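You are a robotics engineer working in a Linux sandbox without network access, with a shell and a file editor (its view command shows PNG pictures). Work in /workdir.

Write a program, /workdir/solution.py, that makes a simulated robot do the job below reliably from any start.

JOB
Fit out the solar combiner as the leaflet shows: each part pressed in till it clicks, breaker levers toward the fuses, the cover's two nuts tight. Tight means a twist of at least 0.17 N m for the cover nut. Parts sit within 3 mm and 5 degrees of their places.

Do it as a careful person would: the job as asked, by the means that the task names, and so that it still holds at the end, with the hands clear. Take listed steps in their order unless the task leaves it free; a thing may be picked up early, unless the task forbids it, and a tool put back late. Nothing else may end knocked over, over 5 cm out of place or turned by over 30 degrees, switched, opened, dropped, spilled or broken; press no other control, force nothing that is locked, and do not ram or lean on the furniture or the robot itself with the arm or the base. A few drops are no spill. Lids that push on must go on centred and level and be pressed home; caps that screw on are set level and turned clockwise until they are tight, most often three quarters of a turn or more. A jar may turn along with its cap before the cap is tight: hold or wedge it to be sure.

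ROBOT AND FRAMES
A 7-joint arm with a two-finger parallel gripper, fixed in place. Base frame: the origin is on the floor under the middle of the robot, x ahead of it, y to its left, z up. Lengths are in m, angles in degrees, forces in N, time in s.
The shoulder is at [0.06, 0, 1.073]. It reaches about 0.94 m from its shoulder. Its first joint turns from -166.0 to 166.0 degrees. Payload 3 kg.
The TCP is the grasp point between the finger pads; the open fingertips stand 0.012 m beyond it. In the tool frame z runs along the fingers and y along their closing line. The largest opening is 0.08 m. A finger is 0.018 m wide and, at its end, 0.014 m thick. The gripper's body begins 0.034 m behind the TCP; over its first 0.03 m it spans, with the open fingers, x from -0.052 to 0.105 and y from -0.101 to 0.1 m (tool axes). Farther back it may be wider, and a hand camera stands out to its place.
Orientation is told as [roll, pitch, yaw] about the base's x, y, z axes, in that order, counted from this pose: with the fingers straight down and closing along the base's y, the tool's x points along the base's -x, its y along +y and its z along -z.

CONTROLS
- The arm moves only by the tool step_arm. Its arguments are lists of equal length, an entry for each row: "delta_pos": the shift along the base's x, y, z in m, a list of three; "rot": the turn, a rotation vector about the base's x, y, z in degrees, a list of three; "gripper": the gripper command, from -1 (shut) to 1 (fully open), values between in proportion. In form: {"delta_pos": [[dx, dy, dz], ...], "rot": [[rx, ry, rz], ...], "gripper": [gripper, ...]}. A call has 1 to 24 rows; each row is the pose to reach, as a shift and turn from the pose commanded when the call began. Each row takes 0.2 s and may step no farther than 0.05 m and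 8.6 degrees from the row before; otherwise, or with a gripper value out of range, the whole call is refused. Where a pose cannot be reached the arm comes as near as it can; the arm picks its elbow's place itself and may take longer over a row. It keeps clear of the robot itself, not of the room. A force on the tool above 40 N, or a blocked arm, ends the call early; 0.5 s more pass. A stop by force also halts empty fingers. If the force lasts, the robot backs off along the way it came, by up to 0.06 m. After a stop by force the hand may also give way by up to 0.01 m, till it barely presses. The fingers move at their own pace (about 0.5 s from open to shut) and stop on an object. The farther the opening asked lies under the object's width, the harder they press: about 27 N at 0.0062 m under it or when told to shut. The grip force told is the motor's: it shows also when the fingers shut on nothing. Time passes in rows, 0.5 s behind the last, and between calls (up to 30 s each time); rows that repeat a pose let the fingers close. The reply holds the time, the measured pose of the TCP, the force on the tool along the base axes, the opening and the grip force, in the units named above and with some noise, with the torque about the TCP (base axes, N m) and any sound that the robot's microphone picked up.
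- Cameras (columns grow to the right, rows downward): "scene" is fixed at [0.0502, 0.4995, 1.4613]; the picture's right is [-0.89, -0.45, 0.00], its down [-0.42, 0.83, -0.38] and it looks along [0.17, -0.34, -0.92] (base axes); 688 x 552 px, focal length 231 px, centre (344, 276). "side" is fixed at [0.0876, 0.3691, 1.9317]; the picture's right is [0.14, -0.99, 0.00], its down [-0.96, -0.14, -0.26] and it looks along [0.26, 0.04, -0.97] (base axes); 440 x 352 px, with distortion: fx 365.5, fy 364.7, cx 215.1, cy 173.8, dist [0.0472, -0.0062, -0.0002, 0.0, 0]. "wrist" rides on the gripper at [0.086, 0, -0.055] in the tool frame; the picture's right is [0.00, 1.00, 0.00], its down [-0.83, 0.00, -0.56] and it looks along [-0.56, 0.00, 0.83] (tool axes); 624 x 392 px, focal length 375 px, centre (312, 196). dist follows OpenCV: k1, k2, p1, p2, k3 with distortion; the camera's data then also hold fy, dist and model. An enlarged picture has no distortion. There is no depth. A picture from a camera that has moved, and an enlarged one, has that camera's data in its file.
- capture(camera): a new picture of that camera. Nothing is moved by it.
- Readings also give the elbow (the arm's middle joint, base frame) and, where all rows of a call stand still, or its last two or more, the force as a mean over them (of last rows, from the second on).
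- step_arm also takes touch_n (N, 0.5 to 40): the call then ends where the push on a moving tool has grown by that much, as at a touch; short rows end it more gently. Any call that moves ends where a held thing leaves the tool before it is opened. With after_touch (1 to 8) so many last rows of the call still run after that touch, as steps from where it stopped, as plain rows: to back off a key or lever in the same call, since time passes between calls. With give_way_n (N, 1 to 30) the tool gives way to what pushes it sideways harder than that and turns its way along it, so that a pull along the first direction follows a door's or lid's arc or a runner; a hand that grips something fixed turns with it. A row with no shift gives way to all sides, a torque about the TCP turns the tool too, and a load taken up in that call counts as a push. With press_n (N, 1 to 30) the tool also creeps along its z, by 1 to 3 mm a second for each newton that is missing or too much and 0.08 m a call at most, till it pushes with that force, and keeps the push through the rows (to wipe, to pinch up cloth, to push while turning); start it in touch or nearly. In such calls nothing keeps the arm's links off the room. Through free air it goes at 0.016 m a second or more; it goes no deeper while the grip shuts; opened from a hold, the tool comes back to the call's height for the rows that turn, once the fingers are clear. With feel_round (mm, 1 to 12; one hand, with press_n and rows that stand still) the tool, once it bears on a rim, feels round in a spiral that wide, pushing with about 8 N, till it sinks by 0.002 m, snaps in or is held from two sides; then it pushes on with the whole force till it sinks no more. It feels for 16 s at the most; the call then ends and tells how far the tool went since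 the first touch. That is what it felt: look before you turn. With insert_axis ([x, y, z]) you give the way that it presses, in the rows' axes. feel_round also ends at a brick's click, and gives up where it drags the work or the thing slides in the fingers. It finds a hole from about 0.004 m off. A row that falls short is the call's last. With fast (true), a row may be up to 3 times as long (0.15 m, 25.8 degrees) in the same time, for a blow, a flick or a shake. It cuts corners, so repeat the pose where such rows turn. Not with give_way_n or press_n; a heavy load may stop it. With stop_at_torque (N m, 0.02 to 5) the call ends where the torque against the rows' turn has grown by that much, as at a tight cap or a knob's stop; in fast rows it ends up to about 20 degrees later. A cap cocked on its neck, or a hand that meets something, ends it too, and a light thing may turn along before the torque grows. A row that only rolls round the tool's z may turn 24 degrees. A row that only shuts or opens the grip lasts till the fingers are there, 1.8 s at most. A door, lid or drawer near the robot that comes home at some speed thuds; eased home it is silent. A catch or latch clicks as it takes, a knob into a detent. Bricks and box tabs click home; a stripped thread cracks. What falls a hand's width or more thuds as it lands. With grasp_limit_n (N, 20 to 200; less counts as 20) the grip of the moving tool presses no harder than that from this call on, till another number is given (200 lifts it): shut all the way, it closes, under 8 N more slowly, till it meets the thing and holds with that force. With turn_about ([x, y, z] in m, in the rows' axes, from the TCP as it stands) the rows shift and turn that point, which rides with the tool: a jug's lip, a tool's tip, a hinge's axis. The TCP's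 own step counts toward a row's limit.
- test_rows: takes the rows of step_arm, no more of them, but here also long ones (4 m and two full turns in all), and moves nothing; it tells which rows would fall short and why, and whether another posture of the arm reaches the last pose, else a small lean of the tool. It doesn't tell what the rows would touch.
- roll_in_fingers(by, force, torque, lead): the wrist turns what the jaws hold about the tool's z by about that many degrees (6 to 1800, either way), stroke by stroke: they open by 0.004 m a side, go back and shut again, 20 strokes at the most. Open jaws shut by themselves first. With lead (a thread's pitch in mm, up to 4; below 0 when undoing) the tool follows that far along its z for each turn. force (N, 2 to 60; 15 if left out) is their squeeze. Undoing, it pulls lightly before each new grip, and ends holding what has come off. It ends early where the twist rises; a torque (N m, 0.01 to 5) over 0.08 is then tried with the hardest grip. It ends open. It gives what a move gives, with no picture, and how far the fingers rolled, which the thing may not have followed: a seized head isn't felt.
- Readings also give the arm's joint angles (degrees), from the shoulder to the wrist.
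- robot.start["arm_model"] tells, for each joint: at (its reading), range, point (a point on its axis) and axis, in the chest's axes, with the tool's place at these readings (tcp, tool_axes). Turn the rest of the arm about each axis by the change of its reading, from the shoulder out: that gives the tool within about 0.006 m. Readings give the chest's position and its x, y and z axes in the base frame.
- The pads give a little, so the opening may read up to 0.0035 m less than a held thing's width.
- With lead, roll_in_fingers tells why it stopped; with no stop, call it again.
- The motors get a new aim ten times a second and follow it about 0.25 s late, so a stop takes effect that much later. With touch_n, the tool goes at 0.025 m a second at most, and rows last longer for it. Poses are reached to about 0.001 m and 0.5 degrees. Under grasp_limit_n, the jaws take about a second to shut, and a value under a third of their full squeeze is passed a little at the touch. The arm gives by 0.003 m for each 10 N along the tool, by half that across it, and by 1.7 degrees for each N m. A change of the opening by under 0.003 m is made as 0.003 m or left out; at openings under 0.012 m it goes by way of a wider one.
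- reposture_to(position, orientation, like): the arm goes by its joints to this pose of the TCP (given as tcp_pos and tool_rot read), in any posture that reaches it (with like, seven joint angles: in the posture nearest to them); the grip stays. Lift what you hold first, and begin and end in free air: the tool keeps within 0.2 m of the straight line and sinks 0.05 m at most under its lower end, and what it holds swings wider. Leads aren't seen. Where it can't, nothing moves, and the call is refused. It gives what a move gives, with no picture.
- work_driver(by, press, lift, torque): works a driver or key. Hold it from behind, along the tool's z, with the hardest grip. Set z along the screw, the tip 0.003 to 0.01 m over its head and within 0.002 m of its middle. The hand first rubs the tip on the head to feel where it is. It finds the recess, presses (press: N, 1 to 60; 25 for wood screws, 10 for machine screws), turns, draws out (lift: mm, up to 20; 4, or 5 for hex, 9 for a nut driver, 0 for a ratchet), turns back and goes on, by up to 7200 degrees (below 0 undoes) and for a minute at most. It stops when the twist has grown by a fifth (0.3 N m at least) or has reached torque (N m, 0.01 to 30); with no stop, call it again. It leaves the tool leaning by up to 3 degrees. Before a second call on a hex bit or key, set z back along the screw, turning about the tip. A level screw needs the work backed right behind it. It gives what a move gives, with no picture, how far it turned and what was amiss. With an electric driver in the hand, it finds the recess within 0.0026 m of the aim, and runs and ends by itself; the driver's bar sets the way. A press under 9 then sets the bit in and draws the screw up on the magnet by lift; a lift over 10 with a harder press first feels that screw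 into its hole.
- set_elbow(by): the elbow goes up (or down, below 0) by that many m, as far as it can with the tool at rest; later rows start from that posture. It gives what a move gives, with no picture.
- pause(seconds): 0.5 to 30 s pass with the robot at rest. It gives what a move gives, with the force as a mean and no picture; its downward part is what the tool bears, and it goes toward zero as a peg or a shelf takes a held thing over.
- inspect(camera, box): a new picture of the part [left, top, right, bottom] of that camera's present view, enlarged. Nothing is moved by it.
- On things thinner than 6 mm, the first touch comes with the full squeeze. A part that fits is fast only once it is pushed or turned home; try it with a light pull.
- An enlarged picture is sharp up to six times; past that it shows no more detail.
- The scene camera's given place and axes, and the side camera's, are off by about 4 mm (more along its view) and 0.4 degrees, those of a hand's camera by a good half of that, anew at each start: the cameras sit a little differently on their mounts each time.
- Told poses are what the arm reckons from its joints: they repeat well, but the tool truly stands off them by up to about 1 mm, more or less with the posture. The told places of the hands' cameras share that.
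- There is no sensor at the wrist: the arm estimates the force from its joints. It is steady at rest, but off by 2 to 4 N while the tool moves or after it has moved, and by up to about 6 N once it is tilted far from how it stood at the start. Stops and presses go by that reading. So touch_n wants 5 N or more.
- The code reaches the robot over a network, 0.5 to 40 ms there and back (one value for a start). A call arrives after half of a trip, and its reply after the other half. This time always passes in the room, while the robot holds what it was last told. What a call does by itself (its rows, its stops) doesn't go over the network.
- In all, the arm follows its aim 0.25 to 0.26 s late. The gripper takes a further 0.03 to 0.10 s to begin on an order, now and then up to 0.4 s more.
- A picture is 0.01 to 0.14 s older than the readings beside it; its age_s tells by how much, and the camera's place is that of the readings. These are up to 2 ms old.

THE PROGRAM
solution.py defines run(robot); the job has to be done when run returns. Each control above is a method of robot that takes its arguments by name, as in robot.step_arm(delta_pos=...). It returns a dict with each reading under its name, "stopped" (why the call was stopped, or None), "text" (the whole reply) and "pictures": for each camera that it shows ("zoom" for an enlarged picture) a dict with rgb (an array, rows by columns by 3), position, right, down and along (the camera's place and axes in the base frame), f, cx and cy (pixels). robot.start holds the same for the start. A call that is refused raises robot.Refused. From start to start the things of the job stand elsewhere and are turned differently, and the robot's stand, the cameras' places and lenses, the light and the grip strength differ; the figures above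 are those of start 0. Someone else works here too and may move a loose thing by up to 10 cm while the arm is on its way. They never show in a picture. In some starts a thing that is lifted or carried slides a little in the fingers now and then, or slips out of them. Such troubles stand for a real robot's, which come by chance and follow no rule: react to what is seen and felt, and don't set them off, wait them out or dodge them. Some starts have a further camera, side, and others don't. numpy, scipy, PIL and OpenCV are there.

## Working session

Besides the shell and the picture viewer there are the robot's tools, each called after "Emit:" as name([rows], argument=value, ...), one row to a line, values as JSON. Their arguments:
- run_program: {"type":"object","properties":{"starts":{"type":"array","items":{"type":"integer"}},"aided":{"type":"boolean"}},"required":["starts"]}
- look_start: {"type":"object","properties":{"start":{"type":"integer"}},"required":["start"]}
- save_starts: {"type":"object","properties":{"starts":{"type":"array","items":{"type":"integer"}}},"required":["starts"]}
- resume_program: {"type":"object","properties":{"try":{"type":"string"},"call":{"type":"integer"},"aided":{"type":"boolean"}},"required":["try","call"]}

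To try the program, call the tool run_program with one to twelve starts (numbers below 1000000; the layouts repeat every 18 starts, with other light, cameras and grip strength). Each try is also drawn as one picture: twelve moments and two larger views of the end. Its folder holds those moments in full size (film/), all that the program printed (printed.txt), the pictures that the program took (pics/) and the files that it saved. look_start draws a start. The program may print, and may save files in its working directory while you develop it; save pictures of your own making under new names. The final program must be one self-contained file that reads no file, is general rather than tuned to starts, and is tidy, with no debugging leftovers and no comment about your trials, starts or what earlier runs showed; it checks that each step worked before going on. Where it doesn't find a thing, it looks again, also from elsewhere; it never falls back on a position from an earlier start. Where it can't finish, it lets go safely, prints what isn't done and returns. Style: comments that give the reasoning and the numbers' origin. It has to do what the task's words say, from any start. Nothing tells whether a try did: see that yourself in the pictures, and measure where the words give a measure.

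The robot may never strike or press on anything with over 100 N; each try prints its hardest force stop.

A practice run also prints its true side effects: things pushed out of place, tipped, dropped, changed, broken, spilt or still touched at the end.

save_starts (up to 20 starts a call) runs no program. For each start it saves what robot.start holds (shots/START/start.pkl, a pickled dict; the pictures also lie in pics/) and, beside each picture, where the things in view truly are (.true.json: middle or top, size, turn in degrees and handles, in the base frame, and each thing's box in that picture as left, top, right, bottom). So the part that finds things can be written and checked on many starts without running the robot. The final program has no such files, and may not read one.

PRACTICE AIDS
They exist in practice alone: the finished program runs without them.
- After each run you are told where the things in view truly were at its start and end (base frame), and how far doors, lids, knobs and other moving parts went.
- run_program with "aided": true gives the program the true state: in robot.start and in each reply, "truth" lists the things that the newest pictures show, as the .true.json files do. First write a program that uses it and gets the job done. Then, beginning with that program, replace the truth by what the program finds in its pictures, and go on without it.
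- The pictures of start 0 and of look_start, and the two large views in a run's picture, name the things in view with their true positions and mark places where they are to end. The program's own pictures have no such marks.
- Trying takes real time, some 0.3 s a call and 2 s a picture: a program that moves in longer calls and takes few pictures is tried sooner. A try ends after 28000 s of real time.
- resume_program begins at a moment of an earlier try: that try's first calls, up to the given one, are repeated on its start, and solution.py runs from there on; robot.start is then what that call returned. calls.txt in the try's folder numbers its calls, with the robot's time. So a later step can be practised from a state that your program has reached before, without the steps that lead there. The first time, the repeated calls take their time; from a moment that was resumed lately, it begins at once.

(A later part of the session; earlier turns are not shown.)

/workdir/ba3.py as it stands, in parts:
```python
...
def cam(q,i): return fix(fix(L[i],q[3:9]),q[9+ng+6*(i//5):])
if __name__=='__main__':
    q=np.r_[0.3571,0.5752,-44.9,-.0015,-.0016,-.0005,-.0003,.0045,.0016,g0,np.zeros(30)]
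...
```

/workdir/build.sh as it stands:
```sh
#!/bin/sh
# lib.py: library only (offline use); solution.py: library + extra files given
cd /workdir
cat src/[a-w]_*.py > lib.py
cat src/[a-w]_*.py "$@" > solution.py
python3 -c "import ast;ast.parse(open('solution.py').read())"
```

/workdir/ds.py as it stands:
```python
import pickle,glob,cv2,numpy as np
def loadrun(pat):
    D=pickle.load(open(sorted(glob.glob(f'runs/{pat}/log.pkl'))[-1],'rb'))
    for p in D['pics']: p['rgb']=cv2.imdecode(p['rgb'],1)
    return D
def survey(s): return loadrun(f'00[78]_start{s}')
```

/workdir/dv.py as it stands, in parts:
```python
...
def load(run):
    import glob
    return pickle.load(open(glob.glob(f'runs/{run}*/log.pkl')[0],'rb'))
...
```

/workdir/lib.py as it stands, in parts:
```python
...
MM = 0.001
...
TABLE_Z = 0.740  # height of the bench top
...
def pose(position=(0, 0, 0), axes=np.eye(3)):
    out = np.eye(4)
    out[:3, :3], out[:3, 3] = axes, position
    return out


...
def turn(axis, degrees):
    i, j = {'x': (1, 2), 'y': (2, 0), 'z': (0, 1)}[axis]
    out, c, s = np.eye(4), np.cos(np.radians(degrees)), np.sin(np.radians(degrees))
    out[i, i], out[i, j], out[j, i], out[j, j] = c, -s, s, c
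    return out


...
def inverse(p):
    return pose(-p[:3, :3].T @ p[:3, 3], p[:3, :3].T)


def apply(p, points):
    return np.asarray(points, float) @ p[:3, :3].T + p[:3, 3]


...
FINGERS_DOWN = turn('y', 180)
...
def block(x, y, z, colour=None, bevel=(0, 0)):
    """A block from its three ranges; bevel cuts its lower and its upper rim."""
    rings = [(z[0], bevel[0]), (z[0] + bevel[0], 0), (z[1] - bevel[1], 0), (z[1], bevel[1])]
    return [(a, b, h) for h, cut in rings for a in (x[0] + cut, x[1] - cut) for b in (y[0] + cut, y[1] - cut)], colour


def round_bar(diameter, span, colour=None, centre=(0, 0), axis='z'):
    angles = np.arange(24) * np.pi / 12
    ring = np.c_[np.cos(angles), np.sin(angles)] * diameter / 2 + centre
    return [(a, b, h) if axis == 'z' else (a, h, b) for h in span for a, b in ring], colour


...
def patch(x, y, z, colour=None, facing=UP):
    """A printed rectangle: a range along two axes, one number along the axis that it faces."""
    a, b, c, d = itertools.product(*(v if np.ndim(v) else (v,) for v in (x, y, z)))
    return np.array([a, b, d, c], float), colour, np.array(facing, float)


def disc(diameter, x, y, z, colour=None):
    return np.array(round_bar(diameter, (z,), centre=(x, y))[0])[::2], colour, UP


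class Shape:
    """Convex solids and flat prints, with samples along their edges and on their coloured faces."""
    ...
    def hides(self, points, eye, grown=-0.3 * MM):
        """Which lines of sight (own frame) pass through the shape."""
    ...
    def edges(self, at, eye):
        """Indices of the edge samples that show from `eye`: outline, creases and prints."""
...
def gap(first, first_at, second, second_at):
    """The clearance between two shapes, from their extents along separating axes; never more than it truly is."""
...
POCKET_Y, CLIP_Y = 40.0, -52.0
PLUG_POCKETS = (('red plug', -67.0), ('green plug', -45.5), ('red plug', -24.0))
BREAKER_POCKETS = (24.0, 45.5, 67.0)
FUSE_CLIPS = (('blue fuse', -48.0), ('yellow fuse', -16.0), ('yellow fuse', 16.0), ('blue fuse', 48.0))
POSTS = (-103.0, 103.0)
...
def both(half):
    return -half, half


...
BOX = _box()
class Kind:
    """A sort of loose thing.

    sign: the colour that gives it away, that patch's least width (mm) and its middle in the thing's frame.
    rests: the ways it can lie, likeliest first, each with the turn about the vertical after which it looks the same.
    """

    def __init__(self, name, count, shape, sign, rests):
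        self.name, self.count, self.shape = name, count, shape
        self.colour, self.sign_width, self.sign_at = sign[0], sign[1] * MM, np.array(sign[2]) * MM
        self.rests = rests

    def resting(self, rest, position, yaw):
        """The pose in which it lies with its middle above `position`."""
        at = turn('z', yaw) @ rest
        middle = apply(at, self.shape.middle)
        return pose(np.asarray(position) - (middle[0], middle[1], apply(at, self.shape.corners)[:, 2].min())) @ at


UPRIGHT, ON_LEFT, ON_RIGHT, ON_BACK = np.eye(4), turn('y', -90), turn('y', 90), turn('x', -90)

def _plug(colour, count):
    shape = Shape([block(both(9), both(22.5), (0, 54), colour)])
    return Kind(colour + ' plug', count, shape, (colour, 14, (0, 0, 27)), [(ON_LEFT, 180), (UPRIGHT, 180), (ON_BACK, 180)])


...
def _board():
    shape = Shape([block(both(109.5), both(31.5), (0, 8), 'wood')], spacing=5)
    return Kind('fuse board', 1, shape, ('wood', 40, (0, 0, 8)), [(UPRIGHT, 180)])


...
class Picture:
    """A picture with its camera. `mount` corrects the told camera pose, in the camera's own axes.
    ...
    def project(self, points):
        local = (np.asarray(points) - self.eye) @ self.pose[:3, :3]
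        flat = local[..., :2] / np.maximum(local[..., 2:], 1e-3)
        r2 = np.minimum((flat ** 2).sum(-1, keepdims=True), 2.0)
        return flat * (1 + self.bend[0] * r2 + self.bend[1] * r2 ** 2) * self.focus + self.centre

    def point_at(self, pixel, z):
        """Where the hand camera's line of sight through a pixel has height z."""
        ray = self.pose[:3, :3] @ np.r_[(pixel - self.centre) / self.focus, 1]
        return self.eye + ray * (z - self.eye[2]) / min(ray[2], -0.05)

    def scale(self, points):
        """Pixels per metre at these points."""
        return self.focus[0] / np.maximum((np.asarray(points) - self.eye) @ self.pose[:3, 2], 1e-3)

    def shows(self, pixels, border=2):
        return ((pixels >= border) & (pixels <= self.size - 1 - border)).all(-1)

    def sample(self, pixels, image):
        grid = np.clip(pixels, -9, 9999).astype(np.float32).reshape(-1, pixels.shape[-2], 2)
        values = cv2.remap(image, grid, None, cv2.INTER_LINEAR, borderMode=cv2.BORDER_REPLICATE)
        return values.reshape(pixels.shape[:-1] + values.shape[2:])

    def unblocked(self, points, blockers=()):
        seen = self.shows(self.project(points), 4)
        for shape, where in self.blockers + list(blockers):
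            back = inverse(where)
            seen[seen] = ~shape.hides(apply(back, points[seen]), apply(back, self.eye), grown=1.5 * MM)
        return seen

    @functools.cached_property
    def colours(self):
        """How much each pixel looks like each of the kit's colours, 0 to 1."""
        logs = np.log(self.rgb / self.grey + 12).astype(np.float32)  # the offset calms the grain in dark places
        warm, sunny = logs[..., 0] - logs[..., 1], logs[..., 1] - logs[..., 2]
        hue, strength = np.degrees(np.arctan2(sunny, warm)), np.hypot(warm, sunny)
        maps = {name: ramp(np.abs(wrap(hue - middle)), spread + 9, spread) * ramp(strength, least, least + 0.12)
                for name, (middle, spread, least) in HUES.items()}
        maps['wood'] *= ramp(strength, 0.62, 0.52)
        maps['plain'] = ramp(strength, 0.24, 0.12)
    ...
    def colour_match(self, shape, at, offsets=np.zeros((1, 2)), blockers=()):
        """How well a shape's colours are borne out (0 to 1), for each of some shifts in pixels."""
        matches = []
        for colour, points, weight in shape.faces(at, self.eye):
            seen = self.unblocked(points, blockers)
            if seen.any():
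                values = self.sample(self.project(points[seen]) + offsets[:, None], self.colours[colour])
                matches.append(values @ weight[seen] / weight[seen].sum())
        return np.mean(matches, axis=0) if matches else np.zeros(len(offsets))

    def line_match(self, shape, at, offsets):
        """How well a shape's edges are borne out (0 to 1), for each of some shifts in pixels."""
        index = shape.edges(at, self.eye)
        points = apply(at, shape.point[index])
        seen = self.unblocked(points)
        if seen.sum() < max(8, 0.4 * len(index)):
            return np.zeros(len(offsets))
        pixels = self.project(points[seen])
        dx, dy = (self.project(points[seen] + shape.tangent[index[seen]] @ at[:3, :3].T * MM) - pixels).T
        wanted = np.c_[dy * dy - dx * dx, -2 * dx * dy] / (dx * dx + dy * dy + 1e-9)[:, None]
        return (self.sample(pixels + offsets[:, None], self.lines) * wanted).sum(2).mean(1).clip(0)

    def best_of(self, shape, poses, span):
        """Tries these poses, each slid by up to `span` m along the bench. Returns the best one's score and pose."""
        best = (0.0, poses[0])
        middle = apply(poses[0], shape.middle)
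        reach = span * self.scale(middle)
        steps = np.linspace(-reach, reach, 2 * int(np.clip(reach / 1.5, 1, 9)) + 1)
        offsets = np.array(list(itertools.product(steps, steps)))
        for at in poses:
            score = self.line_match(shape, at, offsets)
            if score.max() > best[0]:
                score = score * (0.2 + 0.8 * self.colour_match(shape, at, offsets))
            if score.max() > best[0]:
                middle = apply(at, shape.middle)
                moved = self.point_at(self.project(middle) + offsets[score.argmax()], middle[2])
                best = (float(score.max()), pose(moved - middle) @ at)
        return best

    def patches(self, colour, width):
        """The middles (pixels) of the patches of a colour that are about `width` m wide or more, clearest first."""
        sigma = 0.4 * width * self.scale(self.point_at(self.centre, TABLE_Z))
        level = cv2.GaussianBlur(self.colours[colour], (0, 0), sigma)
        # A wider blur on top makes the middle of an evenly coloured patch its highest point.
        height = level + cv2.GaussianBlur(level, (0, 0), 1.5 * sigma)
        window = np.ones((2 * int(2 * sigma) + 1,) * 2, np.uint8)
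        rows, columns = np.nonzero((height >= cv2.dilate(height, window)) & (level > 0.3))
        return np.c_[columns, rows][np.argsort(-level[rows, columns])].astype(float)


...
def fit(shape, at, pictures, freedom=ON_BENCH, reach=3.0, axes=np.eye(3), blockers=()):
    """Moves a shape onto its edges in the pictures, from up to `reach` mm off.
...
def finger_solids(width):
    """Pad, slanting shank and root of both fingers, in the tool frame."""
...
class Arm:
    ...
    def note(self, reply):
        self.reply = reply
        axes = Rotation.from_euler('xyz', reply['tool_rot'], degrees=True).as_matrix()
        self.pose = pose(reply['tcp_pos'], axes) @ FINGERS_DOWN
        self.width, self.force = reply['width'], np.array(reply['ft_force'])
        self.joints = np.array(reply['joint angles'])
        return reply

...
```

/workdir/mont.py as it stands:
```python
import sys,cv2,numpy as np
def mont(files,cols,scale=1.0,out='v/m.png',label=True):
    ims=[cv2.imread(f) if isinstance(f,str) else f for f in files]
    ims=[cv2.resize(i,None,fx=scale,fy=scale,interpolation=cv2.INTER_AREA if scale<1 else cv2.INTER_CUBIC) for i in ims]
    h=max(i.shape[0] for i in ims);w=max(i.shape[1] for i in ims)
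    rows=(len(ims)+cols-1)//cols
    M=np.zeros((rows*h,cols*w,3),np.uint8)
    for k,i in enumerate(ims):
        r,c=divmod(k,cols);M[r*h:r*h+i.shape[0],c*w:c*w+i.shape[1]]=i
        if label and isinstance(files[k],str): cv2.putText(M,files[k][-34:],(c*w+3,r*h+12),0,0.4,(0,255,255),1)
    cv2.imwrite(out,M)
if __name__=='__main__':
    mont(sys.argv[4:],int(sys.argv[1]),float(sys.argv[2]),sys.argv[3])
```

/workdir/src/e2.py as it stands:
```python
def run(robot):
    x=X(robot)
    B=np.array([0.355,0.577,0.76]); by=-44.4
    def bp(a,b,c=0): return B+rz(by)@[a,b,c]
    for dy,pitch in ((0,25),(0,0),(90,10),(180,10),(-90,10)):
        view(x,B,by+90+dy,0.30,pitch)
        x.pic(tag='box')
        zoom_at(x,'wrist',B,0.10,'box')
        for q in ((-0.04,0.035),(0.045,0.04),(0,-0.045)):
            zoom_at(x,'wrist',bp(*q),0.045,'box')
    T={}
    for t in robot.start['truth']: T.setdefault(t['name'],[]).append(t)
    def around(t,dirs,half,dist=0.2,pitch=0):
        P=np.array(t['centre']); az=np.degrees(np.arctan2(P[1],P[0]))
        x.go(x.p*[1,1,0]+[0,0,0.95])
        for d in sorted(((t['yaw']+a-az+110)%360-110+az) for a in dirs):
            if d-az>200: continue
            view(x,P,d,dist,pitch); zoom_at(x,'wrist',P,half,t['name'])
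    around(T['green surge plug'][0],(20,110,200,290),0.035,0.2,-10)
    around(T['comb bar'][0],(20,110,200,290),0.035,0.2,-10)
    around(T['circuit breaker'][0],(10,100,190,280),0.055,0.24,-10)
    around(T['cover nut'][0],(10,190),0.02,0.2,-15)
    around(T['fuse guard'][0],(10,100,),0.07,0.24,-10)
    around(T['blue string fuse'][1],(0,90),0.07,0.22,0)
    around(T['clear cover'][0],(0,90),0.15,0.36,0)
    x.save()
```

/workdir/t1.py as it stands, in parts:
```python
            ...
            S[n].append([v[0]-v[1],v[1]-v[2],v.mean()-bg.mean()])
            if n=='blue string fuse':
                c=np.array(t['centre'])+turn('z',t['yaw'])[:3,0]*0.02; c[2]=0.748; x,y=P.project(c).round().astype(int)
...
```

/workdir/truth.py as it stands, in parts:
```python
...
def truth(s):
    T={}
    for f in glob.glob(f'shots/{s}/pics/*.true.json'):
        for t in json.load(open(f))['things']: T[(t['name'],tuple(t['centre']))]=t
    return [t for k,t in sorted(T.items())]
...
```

View /workdir/v/m.png

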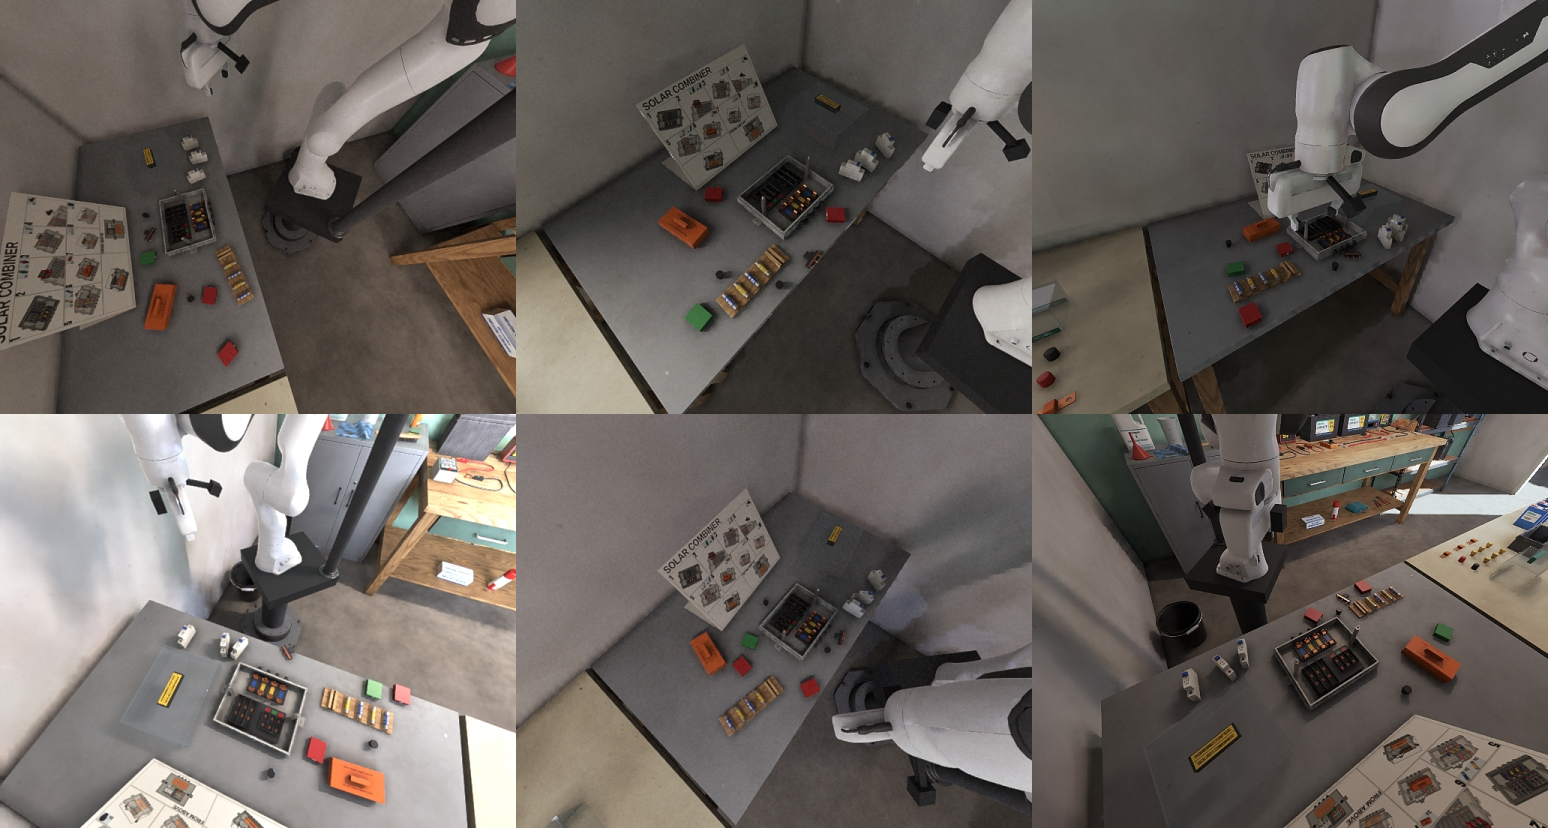

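```bash
cd /workdir && python3 - <<'EOF'
s=open('src/d_models.py').read()
s=s.replace('''    rests: the ways it can lie, likeliest first, each with the turn about the vertical after which it looks the same.
    """

    def __init__(self, name, count, shape, sign, rests):
        self.name, self.count, self.shape = name, count, shape
''','''    rests: the ways it can lie, likeliest first, each with the turn about the vertical after which it looks the same.
    holds: the axis along which the fingers close, the width there and where the pads' middle goes (mm).
    bulk: the room that it takes up, where that is more than what shows in pictures.
    """

    def __init__(self, name, shape, sign, rests, holds=(), bulk=None):
        self.name, self.shape, self.bulk = name, shape, bulk or shape
''')
s=s.replace("        self.rests = rests\n","        self.rests = rests\n        self.holds = [('xyz'.index(axis), width * MM, np.array(point) * MM) for axis, width, point in holds]\n")
s=s.replace("apply(at, self.shape.corners)[:, 2].min()","apply(at, self.bulk.corners)[:, 2].min()")
a=s.index("def _plug(")
s=s[:a]+'''def _plug(colour):
    shape = Shape([block(both(9), both(22.5), (0, 54), colour)])
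    rests = [(ON_LEFT, 180), (UPRIGHT, 180), (ON_BACK, 180)]
    holds = [('y', 45, (0, 0, 43)), ('y', 45, (0, 0, 27)), ('z', 54, (0, 0, 27)), ('x', 18, (0, 0, 43))]
    return Kind(colour + ' plug', shape, (colour, 14, (0, 0, 27)), rests, holds)


def _fuse(colour):
    solids = [round_bar(14.3, both(15.5), colour, axis='y')]
    solids += [round_bar(14.3, span, 'plain', axis='y') for span in ((-25.5, -15.5), (15.5, 25.5))]
    return Kind(colour + ' fuse', Shape(solids), (colour, 8, (0, 0, 0)), [(UPRIGHT, 180)], [('x', 14.3, (0, 0, 3))])


def _breaker():  # the lever is on its -y side, the hole for the comb on its +y side
    solids = [block(both(9), both(39), (0, 45.5), 'pale'), block(both(9), both(22.5), (45.5, 67.5), 'pale'),
              block(both(6), (-15.5, -6), (67.5, 74), 'blue')]
    rests = [(UPRIGHT, 360), (ON_LEFT, 360), (ON_RIGHT, 360)]
    holds = [('y', 45, (0, 0, 59)), ('x', 18, (0, 0, 57))]
    return Kind('breaker', Shape(solids, [disc(6.5, 0, 31, 45.5)]), ('blue', 5, (0, -11, 71)), rests, holds)


def _comb():
    solids = [block(both(29), both(6), (10, 23), 'dark'), block(both(9.75), both(5.5), (23, 43), 'dark')]
    solids += [round_bar(4, (0.5, 10), centre=(x, 0)) for x in (-21.5, 0, 21.5)]
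    stripes = [patch(both(27.5), y, (11.3, 15.7), 'copper', (0, np.sign(y), 0)) for y in both(6)]
    holds = [('x', 19.5, (0, 0, 38)), ('x', 58, (0, 0, 17))]
    return Kind('comb bar', Shape(solids, stripes, 2.0), ('dark', 8, (0, 0, 25)), [(ON_BACK, 360)], holds)


def _nut():
    shape = Shape([round_bar(15, (0, 10), 'dark'), round_bar(22, (10, 24), 'dark')])
    return Kind('cover nut', shape, ('dark', 12, (0, 0, 15)), [(UPRIGHT, 0), (ON_BACK, 360)], [('x', 22, (0, 0, 17))])


def _guard():
    solids = [block(both(69), both(33), (0, 33), 'orange'), block(both(24.5), both(6), (33, 52), 'orange')]
    holds = [('y', 12, (0, 0, 44)), ('x', 49, (0, 0, 44))]
    return Kind('fuse guard', Shape(solids, spacing=4), ('orange', 40, (0, 0, 30)), [(UPRIGHT, 180)], holds)


def _cover():  # only its handle shows well
    handle = block(both(50), both(15), (75, 94.5))
    shape = Shape([handle], [patch(both(46), both(14), 94.5, 'yellow')], 3)
    bulk = Shape([handle, block(both(124), both(101), (0, 75))], solid_edges=False)
    return Kind('clear cover', shape, ('yellow', 18, (0, 0, 94.5)), [(UPRIGHT, 180)], [('y', 30, (0, 0, 86))], bulk)


def _board():
    slab = block(both(109.5), both(31.5), (0, BOARD_TOP), 'wood')
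    return Kind('fuse board', Shape([slab], spacing=5), ('wood', 40, (0, 0, BOARD_TOP)), [(UPRIGHT, 180)],
                bulk=Shape([block(both(109.5), both(31.5), (0, 11))], solid_edges=False))


BOARD_TOP = 8.0
KINDS = {kind.name: kind for kind in (_guard(), _cover(), _board(), _plug('red'), _plug('green'), _breaker(),
                                      _fuse('blue'), _fuse('yellow'), _comb(), _nut())}

# The leaflet leans back from its lower edge; in its frame y runs up the sheet and z stands out of it.
LEAFLET = Shape([block(both(210), (0, 328), (-6, 0))], solid_edges=False)
LEAFLET_LEAN = turn('x', 54)
'''
open('src/d_models.py','w').write(s)

s=open('src/e_vision.py').read()
s=s.replace('''    def patches(self, colour, width):
        """The middles (pixels) of the patches of a colour that are about `width` m wide or more, clearest first."""
        sigma = 0.4 * width * self.scale(self.point_at(self.centre, TABLE_Z))
        level = cv2.GaussianBlur(self.colours[colour], (0, 0), sigma)
''','''    def patches(self, colour, width, known):
        """The middles (pixels) of patches of a colour, about `width` m wide or more, that no known shape explains."""
        rest = self.colours[colour].copy()
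        for shape, at in self.blockers + known:
            for corners in shape.solids:
                outline = cv2.convexHull(self.project(apply(at, corners)).clip(-5000, 5000).round().astype(np.int32))
                cv2.fillConvexPoly(rest, outline, 0)
                cv2.polylines(rest, [outline], True, 0, 5)
        sigma = 0.4 * width * self.scale(self.point_at(self.centre, TABLE_Z))
        level = cv2.GaussianBlur(rest, (0, 0), sigma)
''')
s=s.replace('''    def line_match(self, shape, at, offsets):''','''    def line_match(self, shape, at, offsets, blockers):''').replace("        seen = self.unblocked(points)\n        if seen.sum() < max","        seen = self.unblocked(points, blockers)\n        if seen.sum() < max")
s=s.replace("def best_of(self, shape, poses, span):","def best_of(self, shape, poses, span, blockers):").replace("self.line_match(shape, at, offsets)","self.line_match(shape, at, offsets, blockers)").replace("self.colour_match(shape, at, offsets))","self.colour_match(shape, at, offsets, blockers))")
s=s.replace('''    @functools.cached_property
    def colours''','''    def share_seen(self, shape, at, blockers=()):
        """The share of a shape's edges that nothing hides."""
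        return self.unblocked(apply(at, shape.point[shape.edges(at, self.eye)]), blockers).mean()

    @functools.cached_property
    def colours''')
s+='''

def spot_leaflet(pictures, box):
    """The leaflet's pose: where its lower edge and its sides, behind the box, are lighter inside than outside."""
    up = np.linspace(20, 150, 6)
    inside = np.array([(x, 5, 0) for x in np.linspace(-195, 195, 20)] + [(x, y, 0) for x in both(203) for y in up]) * MM
    outside = np.array([(x, -6, 0) for x in np.linspace(-195, 195, 20)] + [(x, y, 0) for x in both(218) for y in up]) * MM
    places = np.array(list(itertools.product(range(-300, 301, 10), range(120, 330, 6), [0]))) * MM
    lights = [np.log(p.rgb.mean(2) + 12) for p in pictures]
    best = (0.0, None)
    for yaw in range(-30, 31, 2):
        leaning, total, count = turn('z', yaw) @ LEAFLET_LEAN, 0, 0
        points = [apply(box, places[:, None] + apply(leaning, side)) for side in (inside, outside)]
        for picture, light in zip(pictures, lights):
            pixels = [picture.project(side) for side in points]
            seen = picture.shows(pixels[0]) & picture.shows(pixels[1])
            total = total + seen * (picture.sample(pixels[0], light) - picture.sample(pixels[1], light)).clip(-0.2, 0.2)
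            count = count + seen
        score = (total / np.maximum(count, 1)).mean(1) / 0.2
        if score.max() > best[0]:
            best = (float(score.max()), box @ pose(places[score.argmax()]) @ leaning)
    return best
'''
open('src/e_vision.py','w').write(s)
EOF
cat > src/h_bench.py <<'EOF'


# ---------------------------------------------------------------- what is where

# The bench in the box's frame (mm), a little generously; a wall stands past its right end and its rear.
BENCH_X, BENCH_Y = both(610), (-280, 450)
WALLS = Shape([block((620, 700), both(900), (0, 900)), block(both(900), (450, 530), (0, 900))], solid_edges=False)
CONVINCING = 0.40


class Thing:
    """A loose thing. `score` tells how well the pictures bore it out."""

    def __init__(self, kind, at, score):
        self.kind, self.at, self.score = kind, at, score
        self.top_known = 'plug' not in kind.name  # a plug's outline is the same either way up


class Bench:
    """The box, the leaflet, the loose things and the parts already fitted."""

    def __init__(self, box):
        self.box, self.leaflet = box, None
        self.things, self.fitted = [], []
        self.wanted = list(KINDS.values())
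        self.ground = [apply(box, corner)[:2] for corner in BOX.corners]  # points known to be on the bench

    def fixtures(self):
        return [(BOX, self.box)] + ([(LEAFLET, self.leaflet)] if self.leaflet is not None else [])

    def obstacles(self, besides=None):
        others = [(t.kind.bulk, t.at) for t in self.things + self.fitted if t is not besides]
        return self.fixtures() + [(WALLS, self.box)] + others

    def blockers(self, besides=None):
        """What may hide something. The board is too low for that, and the fuses lie on it."""
        return self.fixtures() + [(t.kind.shape, t.at) for t in self.things + self.fitted
                                  if t is not besides and t.kind.name != 'fuse board']

    def near(self, at, shapes, within=0.2):
        return [(shape, where) for shape, where in shapes
                if np.linalg.norm(apply(where, shape.middle) - at[:3, 3]) < shape.radius + within]

    def floor_at(self, point):
        """The height of what a small thing would lie on there, or None off the bench and in the box."""
        x, y, _ = apply(inverse(self.box), point) / MM
        if not (BENCH_X[0] < x < BENCH_X[1] and BENCH_Y[0] < y < BENCH_Y[1]) or (abs(x) < 126 and abs(y) < 103):
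            return None
        for thing in self.things:
            local = apply(inverse(thing.at), point)
            if thing.kind.name == 'fuse board' and (np.abs(local[:2]) < thing.kind.shape.high[:2]).all():
                return TABLE_Z + BOARD_TOP * MM
        return TABLE_Z

    def measure(self, kind, at, pictures, besides=None, reach=3.0):
        """Fits a thing in the pictures that show most of it. Returns its pose and score, or None if none does."""
        blockers = self.near(at, self.blockers(besides))
        pictures = [p for p in pictures if p.share_seen(kind.shape, at, blockers) > 0.55]
        if not pictures:
            return None
        at, quality = fit(kind.shape, at, pictures, reach=reach, blockers=blockers)
        colour = max(float(p.colour_match(kind.shape, at, blockers=blockers)[0]) for p in pictures)
        return at, quality * colour

    def explain(self, kind, picture, pixel, pictures):
        """The thing of this kind that best explains a patch of its colour, or None."""
        best = None
        for rest, period in kind.rests:
            sign_z = apply(kind.resting(rest, (0, 0, 0), 0), kind.sign_at)[2]
            floor = self.floor_at(picture.point_at(pixel, TABLE_Z + sign_z))
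            if floor is None:
                continue
            spot = picture.point_at(pixel, floor + sign_z)
            step = min(12.0, np.degrees(5 * MM / kind.shape.radius))  # the ends are then 2.5 mm off at most
            poses = [kind.resting(rest, (0, 0, 0), yaw) for yaw in np.arange(0, period or 1, step)]
            poses = [pose(spot - apply(at, kind.sign_at)) @ at for at in poses]
            span = max(8 * MM, 0.35 * kind.shape.radius)
            score, at = picture.best_of(kind.shape, poses, span, self.near(poses[0], self.blockers(), 0.1))
            found = self.measure(kind, at, pictures) if score > 0.12 else None
            if found and (best is None or found[1] > best.score):
                best = Thing(kind, *found)
            if best and best.score > 0.6:
                break
        return best

    def update(self, pictures):
        """Checks the known things against whole pictures, then looks for what else they show."""
        for thing in list(self.things):
            found = self.measure(thing.kind, thing.at, pictures, thing)
            if found and found[1] < 0.75 * CONVINCING:
                self.things.remove(thing)
            elif found:
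                thing.at, thing.score = found
        for kind, picture in itertools.product(self.wanted, pictures):
            tried = []
            while True:
                known = self.blockers() + [(t.kind.shape, t.at) for t in self.things if t.kind is kind]
                pixels = [p for p in picture.patches(kind.colour, kind.sign_width, known)
                          if all(np.abs(p - q).max() > 4 for q in tried)]
                if not pixels or len(tried) > 11:
                    break
                tried.append(pixels[0])
                thing = self.explain(kind, picture, pixels[0], pictures)
                if DEBUG and thing: DEBUG.append(thing)
                if thing and thing.score > CONVINCING:
                    self.add(thing)

    def add(self, thing):
        """Takes a new find in, unless a better one or a fixture has its place."""
        def overlaps(shape, at):
            return gap(thing.kind.bulk, thing.at, shape, at) < -5 * MM

        rivals = [t for t in self.things if overlaps(t.kind.bulk, t.at)]
        if all(t.score < thing.score for t in rivals) and not any(overlaps(*f) for f in self.fixtures()):
            self.things = [t for t in self.things if t not in rivals] + [thing]
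            self.ground.append(apply(thing.at, thing.kind.shape.middle)[:2])
DEBUG=[]
EOF
./build.sh
cat > t4.py <<'EOF'
import sys,time,lib
from lib import *
from ds import *; from truth import *
cal=pickle.load(open('cal.pkl','rb'))
NM={'blue string fuse':'blue fuse','yellow string fuse':'yellow fuse','circuit breaker':'breaker','red surge plug':'red plug','green surge plug':'green plug'}
def toolof(p): return pose(p['tcp_pos'],Rotation.from_euler('xyz',p['tool_rot'],degrees=True).as_matrix())@FINGERS_DOWN
def draw(P,things):
    im=P.rgb[...,::-1].clip(0,255).astype(np.uint8).copy()
    for sh,at in things:
        if sh.point is None or sh is BOX: pts=apply(at,sh.corners)
        else: pts=apply(at,sh.point[sh.edges(at,P.eye)])
        for x,y in P.project(pts).round().astype(int):
            if 0<=x<im.shape[1] and 0<=y<im.shape[0]: im[y,x]=(0,255,0)
    return im
def compare(B,T):
    out=[];used=set()
    for t in T:
        n=NM.get(t['name'],t['name'])
        if n not in KINDS: continue
        c=[(np.linalg.norm(apply(th.at,th.kind.bulk.middle)[:2]-t['centre'][:2]),i) for i,th in enumerate(B.things) if th.kind.name==n]
        if not c or min(c)[0]>0.01: out.append(f'MISS {n} {(apply(inverse(B.box),t["centre"])[:2]*1000).round()}'); continue
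        d,i=min(c); used.add(i); SC.setdefault(n,[]).append((B.things[i].score,d*1000))
    for i,th in enumerate(B.things):
        if i not in used: out.append(f'EXTRA {th.kind.name} {th.score:.2f} {(apply(inverse(B.box),th.at[:3,3])[:2]*1000).round()}')
    return out
SC={}
if __name__=='__main__':
  for s in map(int,sys.argv[1:]) if len(sys.argv)>1 else range(18):
    D=survey(s); box,mount,g=cal[s]; t=time.time()
    P=[Picture(p,mount,g,[(Shape(finger_solids(p['width']),solid_edges=False),toolof(p))]) for p in D['pics'][3:]]
    B=Bench(box); m,B.leaflet=spot_leaflet(P,box); t1=time.time()
    B.update(P)
    print(s,f'{t1-t:.1f} {time.time()-t1:.1f}s leaf {m:.2f}',compare(B,truth(s)),flush=True)
    cv2.imwrite(f'v/d{s}.png',np.hstack([draw(p,[(t.kind.shape,t.at) for t in B.things]+B.fixtures()) for p in P]))
  for n,v in SC.items(): print(n,len(v),np.percentile(np.array(v)[:,0],[0,10,50]).round(2),np.percentile(np.array(v)[:,1],[50,90,100]).round(1))
EOF
python3 t4.py
```

```text
0 1.0 18.5s leaf 0.48 ['MISS clear cover [319.  91.]', 'MISS comb bar [ -6. 163.]', 'MISS cover nut [ 78. 167.]', 'MISS green plug [-109.  174.]']
1 1.0 16.6s leaf 0.54 ['MISS clear cover [314.  96.]', 'MISS comb bar [-12. 175.]', 'EXTRA fuse board 0.44 [-300.  -77.]']
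2 1.1 17.1s leaf 0.48 ['MISS fuse board [-299. -123.]', 'EXTRA fuse board 0.40 [-268. -121.]']
3 1.0 17.6s leaf 0.54 ['MISS cover nut [-18. 117.]', 'MISS fuse board [-326. -103.]', 'MISS green plug [-95. 179.]', 'EXTRA fuse board 0.40 [-291.  -95.]']
4 1.0 19.0s leaf 0.54 ['EXTRA fuse board 0.61 [-267. -121.]']
5 0.8 15.9s leaf 0.53 ['MISS fuse board [-289.  -69.]', 'MISS green plug [-253.  151.]', 'MISS red plug [-54. 166.]', 'EXTRA fuse board 0.57 [-350.  -60.]']
6 1.0 20.0s leaf 0.54 ['MISS blue fuse [-280. -109.]', 'MISS comb bar [-165.  -33.]', 'MISS yellow fuse [-240. -108.]', 'EXTRA cover nut 0.46 [-258. -221.]']
7 1.0 19.8s leaf 0.52 ['MISS fuse board [-243. -141.]', 'MISS fuse guard [-280.  120.]', 'MISS red plug [-211.  270.]', 'MISS red plug [-55. 167.]', 'EXTRA fuse board 0.55 [-270. -146.]']
8 1.0 18.8s leaf 0.55 ['MISS red plug [-79. 148.]', 'EXTRA fuse board 0.59 [-339. -135.]', 'EXTRA cover nut 0.43 [-209. -222.]']
9 1.1 19.4s leaf 0.45 ['MISS fuse board [-319.  -82.]', 'MISS fuse guard [-211.  157.]', 'EXTRA fuse board 0.46 [-347.  -81.]']
10 1.1 22.1s leaf 0.45 ['EXTRA fuse board 0.42 [-231. -110.]']
11 1.1 17.4s leaf 0.55 ['MISS fuse board [-292.  -54.]', 'EXTRA fuse board 0.55 [-360.  -60.]']
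12 1.0 17.4s leaf 0.51 ['MISS blue fuse [-296.  -98.]', 'MISS comb bar [ -26. -206.]', 'MISS red plug [-420. -198.]']
13 1.0 22.7s leaf 0.49 []
14 1.0 16.5s leaf 0.49 ['MISS fuse board [-291. -107.]', 'EXTRA fuse board 0.42 [-253. -105.]']
15 1.1 19.0s leaf 0.56 ['MISS blue fuse [-347.  -54.]', 'MISS cover nut [-22. 147.]', 'MISS fuse board [-341.  -55.]', 'EXTRA fuse board 0.56 [-365.  -49.]']
16 1.0 20.0s leaf 0.50 ['MISS clear cover [342.  71.]', 'EXTRA fuse board 0.52 [-338.  -92.]', 'EXTRA cover nut 0.46 [-216. -223.]']
17 1.1 21.1s leaf 0.50 ['MISS comb bar [-139.  132.]', 'MISS fuse guard [-290.  185.]', 'EXTRA fuse guard 0.48 [-302.  182.]', 'EXTRA fuse board 0.51 [-315.    2.]']
blue fuse 33 [0.41 0.42 0.5 ] [1.1 2.1 2.6]
breaker 54 [0.42 0.47 0.58] [0.9 1.8 2.2]
cover nut 33 [0.45 0.56 0.67] [1.1 2.3 2.6]
fuse guard 15 [0.47 0.53 0.69] [1.4 3.5 7.5]
red plug 31 [0.48 0.55 0.66] [1.2 2.1 2.5]
yellow fuse 35 [0.43 0.44 0.51] [1.5 2.3 3.1]
green plug 15 [0.5  0.57 0.65] [1.6 2.7 8.4]
clear cover 15 [0.55 0.59 0.69] [0.8 1.6 2.8]
comb bar 13 [0.43 0.48 0.52] [0.9 1.6 2. ]
fuse board 1 [0.58 0.58 0.58] [0.9 0.9 0.9]
```

```bash
cd /workdir && python3 -c "
from mont import mont
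import cv2
mont([cv2.imread(f'v/d{s}.png')[:,624:] for s in (0,5,6,8)],1,1.0)"
```

```text
(no output)
```

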